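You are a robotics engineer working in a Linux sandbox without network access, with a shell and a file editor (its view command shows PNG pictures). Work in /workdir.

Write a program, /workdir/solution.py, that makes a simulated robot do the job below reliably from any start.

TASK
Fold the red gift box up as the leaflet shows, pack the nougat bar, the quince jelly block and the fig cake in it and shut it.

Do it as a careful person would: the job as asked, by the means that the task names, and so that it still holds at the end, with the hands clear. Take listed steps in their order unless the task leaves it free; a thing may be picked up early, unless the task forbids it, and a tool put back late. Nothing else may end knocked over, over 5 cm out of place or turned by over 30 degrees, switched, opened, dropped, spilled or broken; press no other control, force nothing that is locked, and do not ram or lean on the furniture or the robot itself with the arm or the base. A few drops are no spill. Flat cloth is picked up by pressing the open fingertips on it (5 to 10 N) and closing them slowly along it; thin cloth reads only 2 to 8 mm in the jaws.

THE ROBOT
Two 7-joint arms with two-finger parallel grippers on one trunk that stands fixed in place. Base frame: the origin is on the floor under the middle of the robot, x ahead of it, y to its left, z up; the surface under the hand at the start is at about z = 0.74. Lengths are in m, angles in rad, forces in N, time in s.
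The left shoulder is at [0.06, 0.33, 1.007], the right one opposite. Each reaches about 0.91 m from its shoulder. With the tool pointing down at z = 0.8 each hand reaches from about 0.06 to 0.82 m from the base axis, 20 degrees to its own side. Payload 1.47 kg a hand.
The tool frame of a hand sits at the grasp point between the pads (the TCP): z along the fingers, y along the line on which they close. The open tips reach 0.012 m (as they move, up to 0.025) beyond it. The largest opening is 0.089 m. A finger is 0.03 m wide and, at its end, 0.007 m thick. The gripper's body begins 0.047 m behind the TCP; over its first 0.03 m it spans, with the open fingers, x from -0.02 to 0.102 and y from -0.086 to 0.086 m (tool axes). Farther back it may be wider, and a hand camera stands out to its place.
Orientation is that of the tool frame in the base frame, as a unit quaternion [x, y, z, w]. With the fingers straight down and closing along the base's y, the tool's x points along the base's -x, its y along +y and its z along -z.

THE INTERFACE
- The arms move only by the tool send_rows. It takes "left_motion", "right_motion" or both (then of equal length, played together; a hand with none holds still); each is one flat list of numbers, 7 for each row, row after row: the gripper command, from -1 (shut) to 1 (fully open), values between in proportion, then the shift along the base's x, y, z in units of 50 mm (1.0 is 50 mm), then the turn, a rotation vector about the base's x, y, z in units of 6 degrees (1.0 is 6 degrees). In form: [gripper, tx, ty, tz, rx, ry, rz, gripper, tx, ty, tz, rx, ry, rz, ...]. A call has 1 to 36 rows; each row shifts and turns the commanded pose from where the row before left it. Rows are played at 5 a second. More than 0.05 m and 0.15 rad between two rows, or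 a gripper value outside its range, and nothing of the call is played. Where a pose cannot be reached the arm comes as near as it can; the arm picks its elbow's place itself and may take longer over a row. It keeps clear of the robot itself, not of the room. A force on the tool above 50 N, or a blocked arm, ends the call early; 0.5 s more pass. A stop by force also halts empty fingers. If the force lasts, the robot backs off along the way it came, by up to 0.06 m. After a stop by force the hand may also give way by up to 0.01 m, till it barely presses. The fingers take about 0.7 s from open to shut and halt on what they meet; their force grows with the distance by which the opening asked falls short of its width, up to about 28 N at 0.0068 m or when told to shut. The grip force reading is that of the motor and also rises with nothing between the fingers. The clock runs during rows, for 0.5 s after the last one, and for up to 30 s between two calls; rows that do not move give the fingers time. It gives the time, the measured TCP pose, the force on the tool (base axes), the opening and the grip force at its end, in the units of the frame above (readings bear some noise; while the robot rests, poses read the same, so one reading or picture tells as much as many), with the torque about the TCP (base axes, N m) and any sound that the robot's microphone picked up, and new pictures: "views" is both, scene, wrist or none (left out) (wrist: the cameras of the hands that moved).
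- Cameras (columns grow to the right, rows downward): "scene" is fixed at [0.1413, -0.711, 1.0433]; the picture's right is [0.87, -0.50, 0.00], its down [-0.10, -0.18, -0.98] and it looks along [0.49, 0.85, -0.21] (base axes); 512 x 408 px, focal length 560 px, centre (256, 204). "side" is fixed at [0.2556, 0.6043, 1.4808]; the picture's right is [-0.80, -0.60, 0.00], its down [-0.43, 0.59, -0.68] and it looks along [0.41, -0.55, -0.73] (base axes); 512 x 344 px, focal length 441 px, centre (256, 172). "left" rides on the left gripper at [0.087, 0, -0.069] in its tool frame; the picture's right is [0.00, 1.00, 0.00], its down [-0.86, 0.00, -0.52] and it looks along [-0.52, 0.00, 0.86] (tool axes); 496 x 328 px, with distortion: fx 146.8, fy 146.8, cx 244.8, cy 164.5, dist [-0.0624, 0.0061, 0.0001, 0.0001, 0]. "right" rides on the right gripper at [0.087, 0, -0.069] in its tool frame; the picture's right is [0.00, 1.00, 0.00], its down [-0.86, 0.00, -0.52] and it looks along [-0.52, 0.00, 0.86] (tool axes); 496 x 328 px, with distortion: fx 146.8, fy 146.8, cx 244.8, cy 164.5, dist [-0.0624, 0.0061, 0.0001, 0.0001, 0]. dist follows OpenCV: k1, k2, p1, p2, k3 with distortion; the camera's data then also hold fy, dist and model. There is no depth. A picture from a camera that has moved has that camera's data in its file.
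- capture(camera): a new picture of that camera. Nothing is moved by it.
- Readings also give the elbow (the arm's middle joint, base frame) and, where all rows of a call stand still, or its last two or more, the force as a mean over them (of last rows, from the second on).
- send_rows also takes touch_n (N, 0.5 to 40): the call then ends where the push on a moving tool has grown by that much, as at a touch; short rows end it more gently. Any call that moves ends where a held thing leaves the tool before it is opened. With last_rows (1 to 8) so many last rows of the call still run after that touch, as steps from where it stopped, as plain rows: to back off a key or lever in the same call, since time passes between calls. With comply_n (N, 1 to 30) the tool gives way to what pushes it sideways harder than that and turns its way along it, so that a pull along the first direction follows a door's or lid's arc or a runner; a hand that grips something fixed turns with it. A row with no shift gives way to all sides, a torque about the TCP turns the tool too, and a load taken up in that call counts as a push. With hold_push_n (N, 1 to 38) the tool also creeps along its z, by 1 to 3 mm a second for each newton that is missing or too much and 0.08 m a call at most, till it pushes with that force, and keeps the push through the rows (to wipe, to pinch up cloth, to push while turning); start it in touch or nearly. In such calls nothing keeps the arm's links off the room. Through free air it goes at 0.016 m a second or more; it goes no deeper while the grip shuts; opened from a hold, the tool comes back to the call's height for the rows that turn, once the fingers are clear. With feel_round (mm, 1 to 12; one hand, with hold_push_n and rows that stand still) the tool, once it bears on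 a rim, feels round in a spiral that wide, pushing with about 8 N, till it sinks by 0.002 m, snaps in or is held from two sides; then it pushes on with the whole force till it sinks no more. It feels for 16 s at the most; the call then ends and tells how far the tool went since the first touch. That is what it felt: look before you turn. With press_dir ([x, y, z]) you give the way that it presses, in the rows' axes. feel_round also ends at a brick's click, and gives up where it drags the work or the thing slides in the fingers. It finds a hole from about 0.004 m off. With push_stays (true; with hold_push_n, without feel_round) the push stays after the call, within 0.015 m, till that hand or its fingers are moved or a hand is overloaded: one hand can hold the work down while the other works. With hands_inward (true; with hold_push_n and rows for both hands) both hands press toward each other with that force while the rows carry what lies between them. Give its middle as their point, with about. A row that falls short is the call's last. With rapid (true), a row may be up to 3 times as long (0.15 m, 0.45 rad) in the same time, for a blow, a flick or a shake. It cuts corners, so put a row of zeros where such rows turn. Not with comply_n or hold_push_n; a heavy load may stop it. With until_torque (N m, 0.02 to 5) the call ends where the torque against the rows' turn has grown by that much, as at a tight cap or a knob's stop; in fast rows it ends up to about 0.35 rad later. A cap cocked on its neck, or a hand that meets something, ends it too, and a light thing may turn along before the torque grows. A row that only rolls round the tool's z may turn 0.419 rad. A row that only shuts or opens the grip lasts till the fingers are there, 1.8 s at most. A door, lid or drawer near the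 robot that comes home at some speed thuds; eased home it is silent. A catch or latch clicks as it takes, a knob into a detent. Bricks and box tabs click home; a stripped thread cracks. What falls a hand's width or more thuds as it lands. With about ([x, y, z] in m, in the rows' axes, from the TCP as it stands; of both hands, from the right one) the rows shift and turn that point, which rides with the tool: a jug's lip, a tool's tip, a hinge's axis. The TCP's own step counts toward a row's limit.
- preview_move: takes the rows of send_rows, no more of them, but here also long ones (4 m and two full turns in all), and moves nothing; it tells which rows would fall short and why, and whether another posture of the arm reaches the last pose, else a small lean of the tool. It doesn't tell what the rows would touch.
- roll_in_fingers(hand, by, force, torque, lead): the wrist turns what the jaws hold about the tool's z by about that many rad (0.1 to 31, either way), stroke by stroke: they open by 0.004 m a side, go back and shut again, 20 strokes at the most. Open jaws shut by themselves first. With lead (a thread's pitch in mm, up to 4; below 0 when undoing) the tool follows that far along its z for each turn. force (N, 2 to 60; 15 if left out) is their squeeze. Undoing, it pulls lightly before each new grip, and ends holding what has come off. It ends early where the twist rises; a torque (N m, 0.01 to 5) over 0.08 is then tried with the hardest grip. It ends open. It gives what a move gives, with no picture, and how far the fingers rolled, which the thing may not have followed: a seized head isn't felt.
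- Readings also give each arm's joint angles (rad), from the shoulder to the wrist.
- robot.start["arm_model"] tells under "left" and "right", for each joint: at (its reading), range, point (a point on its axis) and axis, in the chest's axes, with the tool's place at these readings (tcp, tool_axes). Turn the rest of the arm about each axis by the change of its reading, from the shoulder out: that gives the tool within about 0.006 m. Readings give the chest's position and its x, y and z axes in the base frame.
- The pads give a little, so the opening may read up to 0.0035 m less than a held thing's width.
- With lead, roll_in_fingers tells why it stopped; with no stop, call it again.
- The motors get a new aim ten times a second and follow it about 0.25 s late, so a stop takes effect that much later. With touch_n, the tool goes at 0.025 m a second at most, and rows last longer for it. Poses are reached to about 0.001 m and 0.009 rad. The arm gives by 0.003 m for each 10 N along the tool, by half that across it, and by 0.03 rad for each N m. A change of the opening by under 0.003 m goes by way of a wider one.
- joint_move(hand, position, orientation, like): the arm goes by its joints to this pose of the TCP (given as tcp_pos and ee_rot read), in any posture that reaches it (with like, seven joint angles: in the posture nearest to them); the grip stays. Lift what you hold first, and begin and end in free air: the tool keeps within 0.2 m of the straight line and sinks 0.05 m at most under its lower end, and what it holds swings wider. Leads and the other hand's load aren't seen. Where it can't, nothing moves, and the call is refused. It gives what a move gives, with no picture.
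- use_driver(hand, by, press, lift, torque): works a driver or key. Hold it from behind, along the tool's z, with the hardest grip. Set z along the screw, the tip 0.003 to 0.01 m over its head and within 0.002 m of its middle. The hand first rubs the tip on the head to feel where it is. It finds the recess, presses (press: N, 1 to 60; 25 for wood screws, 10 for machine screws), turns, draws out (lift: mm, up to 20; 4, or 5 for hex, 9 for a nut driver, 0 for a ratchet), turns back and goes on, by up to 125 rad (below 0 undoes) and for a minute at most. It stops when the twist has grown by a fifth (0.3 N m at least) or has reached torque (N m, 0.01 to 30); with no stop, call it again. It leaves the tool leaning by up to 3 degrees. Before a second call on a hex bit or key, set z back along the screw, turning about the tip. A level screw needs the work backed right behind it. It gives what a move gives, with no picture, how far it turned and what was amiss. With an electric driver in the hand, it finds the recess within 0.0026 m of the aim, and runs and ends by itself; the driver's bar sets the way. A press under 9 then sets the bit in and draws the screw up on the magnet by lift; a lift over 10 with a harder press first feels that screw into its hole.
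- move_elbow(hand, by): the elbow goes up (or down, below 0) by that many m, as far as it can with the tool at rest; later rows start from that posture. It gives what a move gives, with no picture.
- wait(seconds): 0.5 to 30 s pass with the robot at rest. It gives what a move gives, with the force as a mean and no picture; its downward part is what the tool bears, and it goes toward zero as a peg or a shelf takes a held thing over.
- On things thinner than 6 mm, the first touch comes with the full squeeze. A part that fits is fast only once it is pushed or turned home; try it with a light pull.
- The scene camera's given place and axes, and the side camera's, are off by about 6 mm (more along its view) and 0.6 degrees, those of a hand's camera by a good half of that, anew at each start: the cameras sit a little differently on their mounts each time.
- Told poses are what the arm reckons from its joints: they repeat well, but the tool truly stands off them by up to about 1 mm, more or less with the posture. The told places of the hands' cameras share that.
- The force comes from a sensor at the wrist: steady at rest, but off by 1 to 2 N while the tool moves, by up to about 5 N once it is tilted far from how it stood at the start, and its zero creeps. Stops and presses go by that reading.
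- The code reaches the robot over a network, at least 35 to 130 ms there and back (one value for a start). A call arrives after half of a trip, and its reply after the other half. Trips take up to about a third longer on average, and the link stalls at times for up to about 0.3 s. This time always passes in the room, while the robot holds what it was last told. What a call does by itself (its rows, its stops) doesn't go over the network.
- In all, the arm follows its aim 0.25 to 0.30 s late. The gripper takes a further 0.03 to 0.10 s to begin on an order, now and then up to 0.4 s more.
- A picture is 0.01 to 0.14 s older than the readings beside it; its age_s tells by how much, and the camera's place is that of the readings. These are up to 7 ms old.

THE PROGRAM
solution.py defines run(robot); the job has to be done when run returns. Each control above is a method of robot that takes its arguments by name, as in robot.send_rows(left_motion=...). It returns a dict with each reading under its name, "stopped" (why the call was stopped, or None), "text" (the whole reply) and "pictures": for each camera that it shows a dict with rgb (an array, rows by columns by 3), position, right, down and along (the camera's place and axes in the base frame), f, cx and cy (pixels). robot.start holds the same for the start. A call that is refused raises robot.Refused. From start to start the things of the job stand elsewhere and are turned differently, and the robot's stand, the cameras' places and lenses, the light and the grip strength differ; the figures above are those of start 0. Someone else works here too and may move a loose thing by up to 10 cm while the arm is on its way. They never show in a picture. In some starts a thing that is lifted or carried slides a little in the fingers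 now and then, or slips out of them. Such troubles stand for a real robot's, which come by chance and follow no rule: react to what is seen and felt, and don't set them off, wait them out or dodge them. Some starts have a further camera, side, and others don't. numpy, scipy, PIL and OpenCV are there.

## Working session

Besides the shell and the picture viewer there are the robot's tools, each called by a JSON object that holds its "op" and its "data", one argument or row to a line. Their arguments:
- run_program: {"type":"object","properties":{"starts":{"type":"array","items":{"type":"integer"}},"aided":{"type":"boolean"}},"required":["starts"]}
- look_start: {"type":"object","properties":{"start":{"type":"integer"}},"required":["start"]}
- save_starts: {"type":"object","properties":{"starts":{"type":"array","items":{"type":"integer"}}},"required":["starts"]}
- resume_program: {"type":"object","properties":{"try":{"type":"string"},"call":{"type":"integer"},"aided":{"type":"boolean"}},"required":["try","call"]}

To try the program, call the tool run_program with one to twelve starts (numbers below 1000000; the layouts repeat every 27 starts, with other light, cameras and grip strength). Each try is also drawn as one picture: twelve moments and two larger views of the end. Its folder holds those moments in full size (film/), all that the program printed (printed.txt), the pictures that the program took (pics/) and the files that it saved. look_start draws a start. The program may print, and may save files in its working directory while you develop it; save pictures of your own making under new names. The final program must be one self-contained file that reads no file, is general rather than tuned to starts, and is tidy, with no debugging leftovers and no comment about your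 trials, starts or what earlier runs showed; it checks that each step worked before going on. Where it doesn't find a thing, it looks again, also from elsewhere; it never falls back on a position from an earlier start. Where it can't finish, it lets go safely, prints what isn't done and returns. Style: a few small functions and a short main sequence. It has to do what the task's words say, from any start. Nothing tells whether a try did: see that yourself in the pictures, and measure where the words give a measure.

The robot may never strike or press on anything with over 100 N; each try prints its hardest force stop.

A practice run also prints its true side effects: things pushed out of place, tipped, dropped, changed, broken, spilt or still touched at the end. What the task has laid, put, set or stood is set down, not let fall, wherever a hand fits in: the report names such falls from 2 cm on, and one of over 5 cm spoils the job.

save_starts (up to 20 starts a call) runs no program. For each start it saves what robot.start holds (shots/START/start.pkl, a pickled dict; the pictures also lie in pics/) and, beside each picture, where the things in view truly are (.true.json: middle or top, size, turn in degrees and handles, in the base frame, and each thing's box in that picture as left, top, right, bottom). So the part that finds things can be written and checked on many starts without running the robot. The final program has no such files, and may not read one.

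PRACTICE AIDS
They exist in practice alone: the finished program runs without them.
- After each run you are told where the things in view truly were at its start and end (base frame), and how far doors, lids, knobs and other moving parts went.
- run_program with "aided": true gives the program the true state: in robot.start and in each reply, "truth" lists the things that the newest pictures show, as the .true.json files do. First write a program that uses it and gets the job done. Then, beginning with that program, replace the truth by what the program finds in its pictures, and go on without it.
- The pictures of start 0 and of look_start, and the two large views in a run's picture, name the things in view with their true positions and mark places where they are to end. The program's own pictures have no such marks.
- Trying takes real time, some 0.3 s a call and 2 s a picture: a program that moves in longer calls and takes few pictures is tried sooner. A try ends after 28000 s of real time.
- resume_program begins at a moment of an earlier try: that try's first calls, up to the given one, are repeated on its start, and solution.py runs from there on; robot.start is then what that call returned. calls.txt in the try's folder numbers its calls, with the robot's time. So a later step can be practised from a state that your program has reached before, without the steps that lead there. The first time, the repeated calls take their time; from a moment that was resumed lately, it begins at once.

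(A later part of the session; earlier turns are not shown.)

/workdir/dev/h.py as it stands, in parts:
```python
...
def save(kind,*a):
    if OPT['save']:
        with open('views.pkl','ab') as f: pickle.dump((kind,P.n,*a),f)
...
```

View /workdir/runs/068_start161/film.png

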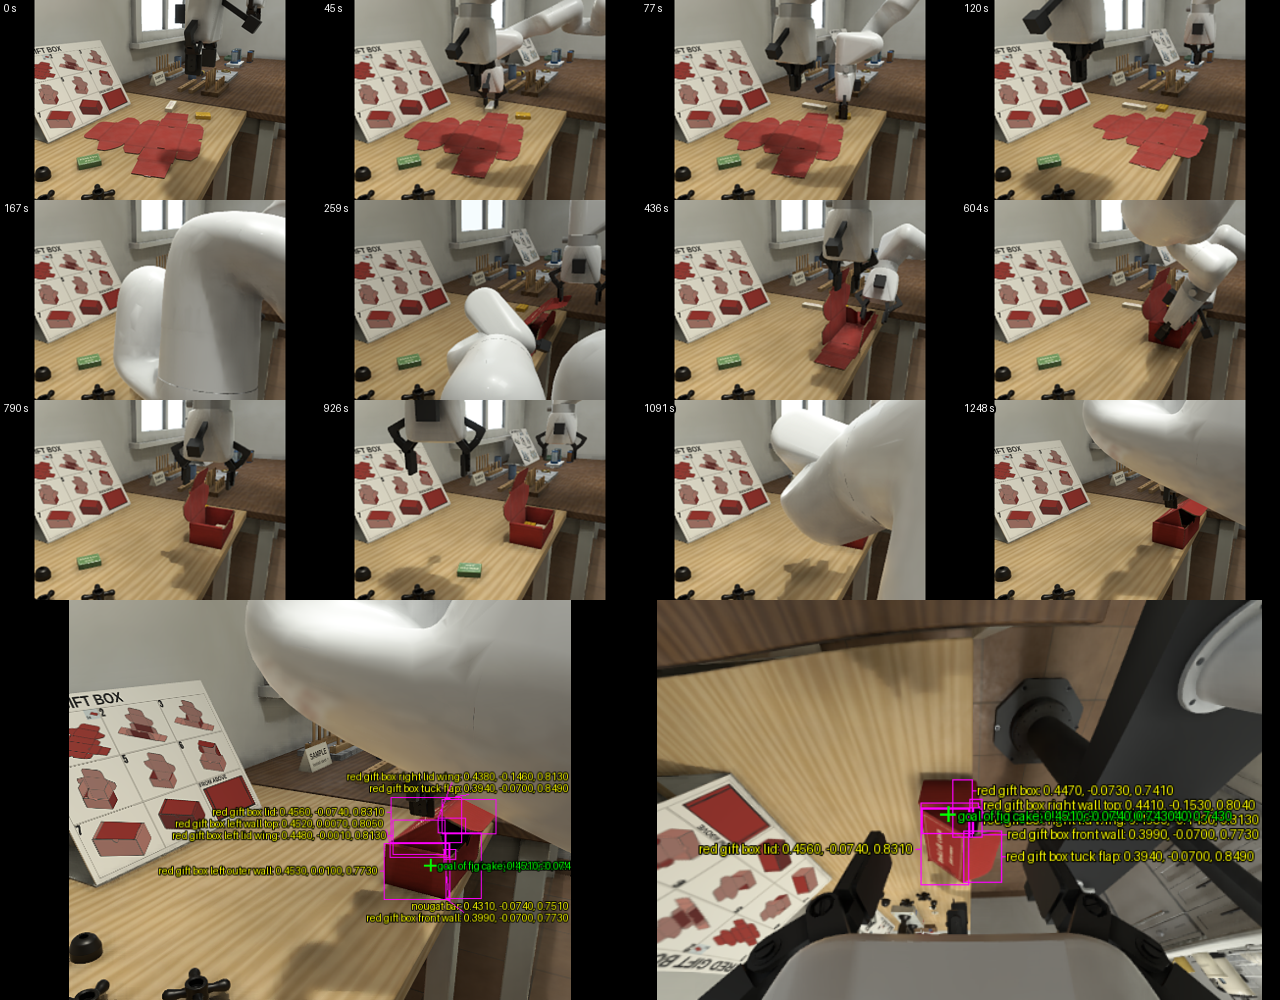

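```bash
cd /workdir
tail -110 runs/068_start161/calls.txt | cut -c1-170; ls runs/068_start161/pics | grep png | tail -20; grep -n "def " src/steps.py src/main.py
```

```text
517 997.5 s send_rows
518 997.6 s capture
519 999.8 s send_rows
520 1001.6 s send_rows
521 1005.0 s joint_move
522 1007.6 s send_rows
523 1011.6 s send_rows
524 1012.4 s send_rows
525 1014.0 s send_rows
526 1019.4 s send_rows
527 1034.9 s wait
528 1038.9 s send_rows
529 1040.1 s send_rows
530 1042.1 s send_rows
531 1045.2 s send_rows
532 1047.8 s send_rows
533 1050.5 s joint_move
534 1053.1 s send_rows
535 1055.5 s send_rows
536 1055.5 s capture
537 1058.1 s send_rows
538 1062.9 s send_rows
539 1064.3 s send_rows
540 1066.0 s send_rows
541 1068.2 s send_rows
542 1080.8 s wait
543 1082.7 s send_rows
544 1084.7 s send_rows
545 1085.9 s send_rows
546 1087.5 s send_rows
547 1087.6 s capture
548 1089.2 s send_rows
549 1091.4 s send_rows
550 1093.4 s send_rows
551 1095.0 s send_rows
552 1097.0 s send_rows
553 1098.8 s send_rows
554 1100.7 s joint_move
555 1102.5 s send_rows
556 1104.5 s send_rows
557 1105.2 s send_rows
558 1107.4 s send_rows
559 1109.0 s send_rows
560 1111.4 s send_rows
561 1111.5 s capture
562 1114.0 s send_rows
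563 1114.8 s send_rows
564 1119.6 s send_rows
565 1121.0 s send_rows
566 1122.6 s send_rows
567 1124.2 s send_rows
568 1136.8 s wait
569 1138.2 s send_rows
570 1140.2 s send_rows
571 1141.4 s send_rows
572 1143.0 s send_rows
573 1143.1 s capture
574 1145.3 s send_rows
575 1146.5 s send_rows
576 1150.4 s joint_move
577 1151.7 s send_rows
578 1154.7 s send_rows
579 1155.5 s send_rows
580 1156.3 s send_rows
581 1157.5 s send_rows
582 1159.7 s send_rows
583 1161.1 s send_rows
584 1162.5 s send_rows
585 1163.9 s send_rows
586 1165.4 s send_rows
587 1167.1 s send_rows
588 1168.1 s send_rows
589 1169.7 s send_rows
590 1171.1 s send_rows
591 1172.5 s send_rows
592 1174.7 s send_rows
593 1174.8 s capture
594 1177.6 s send_rows
595 1178.4 s send_rows
596 1180.9 s send_rows
597 1182.5 s send_rows
598 1191.1 s wait
599 1192.9 s send_rows
600 1194.0 s send_rows
601 1195.3 s send_rows
602 1197.6 s send_rows
603 1197.6 s capture
604 1200.4 s send_rows
605 1203.3 s send_rows
606 1204.9 s send_rows
607 1213.5 s wait
608 1215.2 s send_rows
609 1216.4 s send_rows
610 1217.8 s send_rows
611 1220.0 s send_rows
612 1220.0 s capture
613 1222.9 s send_rows
614 1223.7 s send_rows
615 1226.6 s send_rows
616 1228.2 s send_rows
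617 1236.7 s wait
618 1238.5 s send_rows
619 1239.7 s send_rows
620 1241.1 s send_rows
621 1243.3 s send_rows
622 1243.4 s capture
623 1245.4 s send_rows
624 1246.2 s send_rows
625 1247.4 s send_rows
626 1248.2 s send_rows
494_right.png
501_left.png
504_left.png
520_left.png
521_right.png
528_left.png
530_left.png
541_right.png
546_left.png
553_left.png
554_right.png
571_left.png
590_left.png
601_left.png
616_right.png
628_right.png
649_right.png
659_right.png
669_right.png
679_right.png
src/steps.py:14:    def __init__(self, hand, box, out, along=0.0):
src/steps.py:20:    def at(self, gap, finger=1, back=0.0):
src/steps.py:23:    def pose(self, r, z, lean=3, gap=OPEN, finger=1, back=0.0):
src/steps.py:27:    def where(self, gap=OPEN, finger=1):
src/steps.py:31:    def vector(self, r, z):
src/steps.py:39:    def pose(self, r, z, lean=0):
src/steps.py:42:    def at(self, *_):
src/steps.py:46:def hold(hand, box, spot, lean, turn=0, force=30):
src/steps.py:63:def pry(edge, end, length, top, force=10, on_card=False):
src/steps.py:76:    def push(angle):
src/steps.py:89:def lid_chain(back, lid, tuck):
src/steps.py:96:def swing(edge, angles, last, back_to=None):
src/steps.py:103:    def pose(a):
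src/steps.py:117:def wall_pose(edge, a, lean=3, gap=OPEN):
src/steps.py:124:def overfold(edge, lean, gap, most=154):
src/steps.py:131:def fold_front(edge):
src/steps.py:142:def fold_back(edge, angles):
src/steps.py:166:    def __init__(self, hand, box, hinge, face, height):
src/steps.py:170:    def behind(self, a, radius, clear):
src/steps.py:173:    def low(self, a, clear=1.5):
src/steps.py:179:    def high(self, a, radius, gap=0, clear=1.5):
src/steps.py:184:    def astride(self, depth, outside, gap):
src/steps.py:188:    def approach(self, start):
src/steps.py:191:    def pinch(self, a, radius, tight):
src/steps.py:204:def fold_ear(hand, box, face):
src/steps.py:212:def fold_wing(hand, box, lid):
src/steps.py:220:def raise_wall(blade):
src/steps.py:224:    def arc(radius, a, lean=0, under=0):
src/steps.py:241:def clamp(hand, box, place, wide=56):
src/steps.py:243:    def pose(y, z):
src/steps.py:257:def unclamp(hand):
src/steps.py:269:def roll_wall(hand, box):
src/steps.py:274:    def inner(x, z, gap):
src/steps.py:277:    def astride(*way):
src/steps.py:280:    def pressed(gap):
src/steps.py:304:def steady(hand, box, force=28):
src/steps.py:308:    def pose(z):
src/steps.py:317:def fold_tuck(hand, box, back, lid, tuck, most=125):
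src/steps.py:321:    def pose(angle, x=54):
src/steps.py:339:def shut(hand, box, back, lid, tuck, wide=60):
src/steps.py:343:    def astride(back, lid, tuck, reach):
src/steps.py:350:    def on_lid(angle, radius):
src/steps.py:374:def press_lid(hand, box):
src/steps.py:378:    def pose(z):
src/main.py:6:def make_room(rig, box, table):
src/main.py:8:    def park(name):
src/main.py:17:    def slid():
src/main.py:29:def pin(hand, box, spot, lean):
src/main.py:37:def lift(hand, box, crease, plane, rim, look):
src/main.py:39:    def lifted():
src/main.py:49:def fold_long_walls(rig, box, table):
src/main.py:54:    def base_held():
src/main.py:62:    def front_stands():
src/main.py:69:    def back_raised():
src/main.py:77:    def back_stands():
src/main.py:93:def clamp_by(hand, box, table):
src/main.py:95:    def clamped():
src/main.py:106:def fold_ears(hand, box):
src/main.py:108:    def folded():
src/main.py:121:def fold_side(hand, box):
src/main.py:132:def fold_sides(rig, box, table):
src/main.py:150:def pack_sweets(rig, box, table):
src/main.py:155:def steady_by(hand, box):
src/main.py:157:    def steadied():
src/main.py:169:def fold_lid_flaps(rig, box, table):
src/main.py:173:    def tuck_folded():
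src/main.py:181:    def wing_folded():
src/main.py:195:def close(rig, box, table):
src/main.py:197:    def pressed():
src/main.py:217:def run(robot):
```

```bash
cd /workdir && sed -n 300,400p src/steps.py; sed -n 150,260p src/main.py
```

```text
    hand.go(inner(70, 100, 20), step=15)
    return hand.rig.clicks > clicks


def steady(hand, box, force=28):
    """Bears down on the top of the side wall with one fingertip, clear of the lid's way."""
    frame = box.of(hand)

    def pose(z):
        return frame.pose([81, -14, z], (30, 0), 0, (0, 10, tip_reach(20)))

    hand.fly(pose(110) + np.r_[frame.axes @ [30, 0, 0], 0, 0, 0], pose(72), gap=20)
    met = hand.touch(pose(60), 3, 1.5)
    hand.go(rest=5, hold_push_n=force, push_stays=True, **DOWN)
    return met


def fold_tuck(hand, box, back, lid, tuck, most=125):
    """Takes the tuck flap by its side edge with a level hand and rolls it about its crease."""
    frame = box.of(hand)

    def pose(angle, x=54):
        corner, _, run = lid_chain(back, lid, angle)
        return frame.pose([x, *(corner + 31 * run)], (90, 0), 360 - back - lid - angle)

    hand.fly(pose(tuck, 150), pose(tuck), gap=36)
    hand.go(gap=0, rest=3)
    LOG('tuck grip', hand.read('finger_gap') * 1000)
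    hand.go(*map(pose, np.linspace(tuck, most, 25)[1:]), turn=6)
    hand.rig.wait(15)
    hand.go(*map(pose, np.linspace(most, 76, 9)[1:]), turn=6)
    hand.go(gap=16, rest=2)
    hand.go(pose(76, 150), step=15)


# Angles of lid and tuck flap, and how far down the flap the finger bears.
CLOSING = [(30, 78, 40), (38, 98, 40), (48, 111, 40), (58, 113, 40), (68, 105, 35)]


def shut(hand, box, back, lid, tuck, wide=60):
    """One fingertip lowers the lid while the other keeps the tuck flap bent, until the flap is behind the front wall."""
    frame = box.of(hand)

    def astride(back, lid, tuck, reach):
        corner, up, run = lid_chain(back, lid, tuck)
        front = corner + reach * run + spin(-90) @ run * CARD / 2
        corner = corner + spin(-90) @ up * CARD / 2 - front
        rear = corner - up * (corner @ up + np.sqrt(wide ** 2 - corner @ corner + (corner @ up) ** 2))
        return frame.pose([8, *(front + rear / 2)], (0, np.degrees(np.arctan2(-rear[1], rear[0]))), 270, (0, 0, tip_reach(wide)))

    def on_lid(angle, radius):
        corner, up, _ = lid_chain(90, angle, 0)
        spot = corner - (89.6 - radius) * up + spin(-90) @ up * CARD / 2
        return frame.pose([8, *spot], (0, 0), 270, (0, -wide / 2, tip_reach(wide)))

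    way = np.array([(back, lid + 4, tuck - 14, 40)] + [(91, *k) for k in CLOSING])
    first = astride(*way[0])
    hand.fly(*[first + np.r_[frame.axes @ d, 0, 0, 0] for d in ([130, 0, 50], [50, 5, 25], [0, 5, 12])], gap=OPEN)
    hand.go(first)
    hand.go(gap=wide, rest=2)
    PEEK(hand, 'astride')
    for a, b in zip(way, way[1:]):
        hand.go(*[astride(*k) for k in np.linspace(a, b, 5)[1:]], step=6)
        PEEK(hand, b)
    hand.go(on_lid(72, 52), on_lid(76, 56), step=4)
    PEEK(hand, 76)
    hand.other.rise(170)
    PEEK(hand, 'free')
    hand.go(on_lid(82, 56), on_lid(88, 56), step=4)
    PEEK(hand, 88)
    hand.rise(170)
    PEEK(hand, 'up')


def press_lid(hand, box):
    """Presses the lid home; True if a light touch afterwards finds it level with the walls."""
    frame = box.of(hand)

    def pose(z):
        return frame.pose([0, -22, z], turn=270)

    hand.fly(pose(160), pose(92), gap=0)
    hand.touch(pose(62), 4, 2)
    hand.go(rest=5, hold_push_n=10, push_stays=True, **DOWN)
    hand.rig.wait(8)
    hand.go(pose(80), step=6, rest=4)
    hand.touch(pose(62), 2, 1.5)
    height = hand.where(frame)[2]
    PEEK(hand, height)
    hand.rise(170)
    return height < 68.5
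def pack_sweets(rig, box, table):
    for name in SWEETS:
        insist(f'packing the {name}', lambda: pack(rig, box, table, name), 7)


def steady_by(hand, box):
    """Has this hand hold the box down by a side wall, and the other one check that."""
    def steadied():
        hand.rise(150)
        box.ready(hand, 0)
        met = steady(hand, box)
        box.look(hand.other, *SIDE_VIEW)
        return met and np.linalg.norm(hand.where(box.of(hand))[:2] - [89, -14]) < 8

    hand.other.rise(150)
    box.ready(hand.other, 90)
    insist('holding the box down', steadied)


def fold_lid_flaps(rig, box, table):
    """The tuck flap comes first, as folded wings would be in the way of the hand that bends it."""
    hand = rig.nearest(table.work_place).other

    def tuck_folded():
        box.ready(hand, 250)
        fold_tuck(hand, box, *box.lid_angles)
        box.expect('tuck', 74, 6)
        box.ready(hand, 90)
        box.look(hand, *SIDE_VIEW)
        return box['tuck'] > 55

    def wing_folded():
        fold_wing(hand, box, box['lid'])
        box.expect(f'{hand.name} wing', 90)
        box.look(hand, *SIDE_VIEW)
        return box[f'{hand.name} wing'] > 75

    steady_by(hand.other, box)
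    insist('folding the tuck flap', tuck_folded)
    insist(f'folding the {hand.name} wing', wing_folded)
    steady_by(hand, box)
    hand = hand.other
    insist(f'folding the {hand.name} wing', wing_folded)


def close(rig, box, table):
    """Tucks the flap in behind the front wall and presses the lid home."""
    def pressed():
        level = press_lid(hand, box)
        box.expect('lid', 90)
        box.expect('tuck', 88, 1, False)
        box.look(hand)
        return level and box['lid'] > 80

    hand = rig.nearest(table.work_place)
    box.ready(hand)
    shut(hand, box, *box.lid_angles)
    box.expect('lid', 72, 8)
    box.expect('tuck', 100, 1, False)
    box.look(hand)
    insist('shutting the lid', pressed)


STAGES = {'sliding the blank into reach': make_room, 'folding the long walls': fold_long_walls, 'folding the sides': fold_sides,
          'packing the sweets': pack_sweets, 'folding the flaps of the lid': fold_lid_flaps, 'shutting the lid': close}


def run(robot):
    rig, to_do = Rig(robot), list(STAGES)
    try:
        views = survey(rig)
        box = Box(rig, views)
        table = Table(views, box.place)
        for stage in STAGES.values():
            stage(rig, box, table)
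            print(f'Done: {to_do.pop(0)}.')
    except (Unfinished, robot.Refused) as step:
        print(f'Gave up at {step}. Not done: {", ".join(to_do)}.')
        for hand in rig.hands:
            unclamp(hand)
```

```bash
cd /workdir && python3 - <<'E'
from PIL import Image
d='runs/068_start161/pics/'
n=['571_left','590_left','601_left','616_right','628_right','649_right','659_right','669_right','679_right']
W=Image.new('RGB',(496*3,328*3))
for i,k in enumerate(n): W.paste(Image.open(d+k+'.png').convert('RGB'),(496*(i%3),328*(i//3)))
W.save('/tmp/v161.png')
E
cat src/core.py
```

```text
import re

import numpy as np
from scipy.spatial.transform import Rotation as Rot

TABLE = 740.0  # height of the table's top
CARD = 3.0  # thickness of the card
TIP = 24.5  # from the TCP to the ends of the shut fingers
OPEN = 88.9  # widest opening
ELBOW_UP = np.array([0.3, 0.0, -0.2, 2.0, 0.0, 1.2, -2.9])
ELBOW_OUT = np.array([-1.3, 1.0, 1.8, 2.0, -0.9, 1.5, -2.3])


LOG = PEEK = TAB = print


class Unfinished(Exception):
    """A step could not be done."""


def insist(what, step, tries=3):
    """Repeats a step until it reports success."""
    for _ in range(tries):
        if step():
            return
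        print(f'Not done yet: {what}.')
    raise Unfinished(what)


def sd(a):
    """Sine of an angle in degrees."""
    return np.sin(np.radians(a))


def cd(a):
    """Cosine of an angle in degrees."""
    return np.cos(np.radians(a))


def spin(a):
    """The matrix of a turn in the plane."""
    return np.array([[cd(a), -sd(a)], [sd(a), cd(a)]])


def wrap(a, period=360):
    return (a + period / 2) % period - period / 2


def attitude(pose):
    """A pose is TCP x, y, z, the hand's lean along x and y, and the camera's bearing."""
    lx, ly, bearing = pose[3:]
    return Rot.from_rotvec([-ly, lx, 0], degrees=True) * Rot.from_euler('xz', [180, bearing], degrees=True)


def tip_reach(gap):
    """How far the fingertips stand out beyond the TCP at this opening."""
    return TIP - 54.4 + np.sqrt(55 ** 2 - (gap / 2 - 8.2) ** 2)


def rows_needed(a, b, step, turn):
    d = b - a
    return int(np.ceil(max(np.linalg.norm(d[:3]) / step, (np.hypot(*d[3:5]) + abs(d[5])) / turn, 1e-3) - 1e-6))


class Frame:
    """A place on the table; with side -1 its x axis is mirrored, so that +x is the left hand's side."""

    def __init__(self, x, y, yaw, side=1):
        self.origin, self.yaw, self.side = np.array([x, y, TABLE]), yaw, side
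        self.axes = np.eye(3)
        self.axes[:2, :2] = spin(yaw) * [side, 1]

    def of(self, hand):
        return Frame(*self.origin[:2], self.yaw, hand.side)

    def point(self, q):
        return self.origin + np.asarray(q, float) @ self.axes.T

    def local(self, p):
        return (p - self.origin) @ self.axes

    def pose(self, q, lean=(0, 0), turn=0, at=(0, 0, TIP)):
        """The pose that puts the tool's point `at` on q; turn swings the camera from the front inward."""
        pose = np.r_[0, 0, 0, self.axes[:2, :2] @ lean, self.yaw + 270 - self.side * turn]
        pose[:3] = self.point(q) - attitude(pose).apply(np.multiply(at, [1, self.side, 1]))
        return pose


ROOM = Frame(0, 0, -90)


class Hand:
    """One arm; pose and gap are what it was last told."""

    def __init__(self, rig, name, side):
        self.rig, self.name, self.side, self.loaded, self.push = rig, name, side, False, None
        self.gap = self.read('finger_gap') * 1000
        self.mount, self.wood = np.zeros(6), np.zeros(3)
        self.pose = np.r_[0, 0, 0, 0, 0, 180 - side * 150]
        self.sync()

    def read(self, key):
        return np.array(self.rig.reply[f'{self.name}_{key}'])

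    def measured(self):
        rot = Rot.from_quat(self.read('ee_rot'))
        up = -rot.apply([0, 0, 1])
        lean = up[:2] / max(np.hypot(*up[:2]), 1e-9) * np.degrees(np.arccos(np.clip(up[2], -1, 1)))
        x = (Rot.from_rotvec([lean[1], -lean[0], 0], degrees=True) * rot).apply([1, 0, 0])
        bearing = self.pose[5] + wrap(np.degrees(np.arctan2(x[1], x[0])) - self.pose[5])
        return np.r_[self.read('tcp_pos') * 1000, lean, bearing]

    def sync(self):
        """Takes the measured pose as the commanded one, as the robot does after a stop."""
        self.pose = self.measured()

    def where(self, frame, at=(0, 0, TIP)):
        """Where the tool's point `at` is in the frame."""
        pose = self.measured()
        return frame.local(pose[:3] + attitude(pose).apply(np.multiply(at, [1, frame.side, 1])))

    def steps(self, way, step, turn):
        poses = [self.pose]
        for pose in way:
            poses += list(np.linspace(poses[-1], pose, rows_needed(poses[-1], pose, step, turn) + 1)[1:])
        return poses[1:]

    def rows(self, stages):
        poses = [self.pose] + [pose for pose, _ in stages]
        return [[np.clip(2 * gap / OPEN - 1, -1, 1), *((b - a)[:3] / 50),
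                 *((attitude(b) * attitude(a).inv()).as_rotvec(degrees=True) / 6)]
                for a, (b, gap) in zip(poses, stages)]

    def follow(self, stages, **options):
        """Plays one row for each pair of pose and opening; False if the robot stopped on the way."""
        self.push = None
        while stages:
            self.gap = stages[:36][-1][1]
            if self.rig.send({self.name + '_motion': self.rows(stages[:36])}, **options):
                self.pose, stages = stages[:36][-1][0], stages[36:]
                if 'out of reach' in self.rig.reply['text']:
                    self.sync()
                continue
            self.sync()
            slip = re.search(r'row (\d+).*left the tool', self.rig.reply['stopped'])
            if not slip or self.loaded:
                self.other.keep_pushing()
                return False
            (pose, gap), *stages = stages[int(slip[1]) - 1:]
            stages = [(p, gap) for p in self.steps([pose], 15, 5)] + stages
        if 'hold_push_n' in options:
            self.push = options
            self.sync()
        return True

    def keep_pushing(self):
        """Renews the push with which the hand holds the box, as an overload of either hand ends it."""
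        if self.push and np.linalg.norm(self.read('wrist_force')) < self.push['hold_push_n'] / 2:
            self.sync()
            self.go(rest=4, **self.push)

    def go(self, *way, gap=None, step=30, turn=8, rest=0, **options):
        """Moves through the poses, then stands for `rest` rows; False if the robot stopped on the way."""
        poses = self.steps(way, step, turn)
        poses += (poses[-1:] or [self.pose]) * rest
        return self.follow([(pose, self.gap if gap is None else gap) for pose in poses], **options)

    def fly(self, *way, **options):
        """Moves through free air and takes out what the arm is left short."""
        done = self.go(*way, **options)
        self.sync()
        if done and np.linalg.norm((self.pose - way[-1])[:3]) > 0.5:
            done = self.go(way[-1])
        return done

    def touch(self, pose, force=2, step=1.0):
        """Creeps toward the pose; True if something was met."""
        return not self.go(pose, touch_n=force, step=step)

    def posture(self, bearing, out):
        """Joint angles that suit this bearing, between elbow up (0) and elbow out (1)."""
        joints = ELBOW_UP + (ELBOW_OUT - ELBOW_UP) * [out > 0, out, out > 0, 0, out, out, out]
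        joints[6] += np.radians(self.side * (180 - bearing))
        return joints

    def hub(self, bearing):
        """A pose high up on the hand's own side, with the wrist turned well within its range."""
        return ROOM.of(self).pose([300, 545, 270], turn=np.clip(self.side * (180 - bearing), 30, 290), at=(0, 0, 0))

    def jump(self, pose, out=0):
        """Goes to the pose by the joints."""
        goal = dict(position=list(pose[:3] / 1000), orientation=list(attitude(pose).as_quat()))
        try:
            self.rig.reply = self.rig.robot.joint_move(hand=self.name, like=list(self.posture(pose[5], out)), **goal)
            self.pose = pose
        except self.rig.robot.Refused:
            self.go(pose)
        self.sync()

    def unwind(self, bearing, out=0):
        """Takes a fresh posture by the joints, as the arm would wind itself up over many moves of the tool."""
        self.go(self.hub(self.pose[5]), step=40)
        self.jump(self.hub(bearing), out)

    def shifted(self, d):
        return self.pose + np.r_[d, 0, 0, 0]

    def rise(self, height):
        self.sync()
        self.go(self.shifted([0, 0, max(TABLE + height - self.pose[2], 1)]), step=20)
        self.sync()


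class Rig:
    """The robot, its last reply and the clicks that it has heard."""

    def __init__(self, robot):
        self.robot, self.reply, self.clicks = robot, robot.start, 0
        self.left, self.right = Hand(self, 'left', -1), Hand(self, 'right', 1)
        self.left.other, self.right.other = self.right, self.left
        self.hands = self.left, self.right

    def nearest(self, place):
        return self.left if place[1] > 0 else self.right

    def send(self, motions, **options):
        flat = {k: [float(v) for row in rows for v in row] for k, rows in motions.items()}
        self.reply = self.robot.send_rows(**flat, **options)
        self.clicks += 'click' in str(self.reply.get('heard'))
        return not self.reply['stopped']

    def wait(self, seconds):
        self.reply = self.robot.wait(seconds=seconds)

    def both(self, poses, gap=0, step=30, rest=0, **options):
        """Moves the two hands together; poses lists pairs of left and right poses."""
        ways = [[], []]
        for pair in poses:
            starts = [way[-1] if way else hand.pose for way, hand in zip(ways, self.hands)]
            n = max(rows_needed(a, b, step, 8) for a, b in zip(starts, pair))
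            for way, a, b in zip(ways, starts, pair):
                way += list(np.linspace(a, b, n + 1)[1:])
        ways = [way + way[-1:] * rest for way in ways]
        for k in range(0, len(ways[0]), 36):
            parts = [[(pose, gap) for pose in way[k:k + 36]] for way in ways]
            done = self.send({h.name + '_motion': h.rows(part) for h, part in zip(self.hands, parts)}, **options)
            for hand, part in zip(self.hands, parts):
                (hand.pose, hand.gap), hand.push = part[-1], None
                if not done or 'out of reach' in self.reply['text']:
                    hand.sync()
            if not done:
                return False
        return True
```

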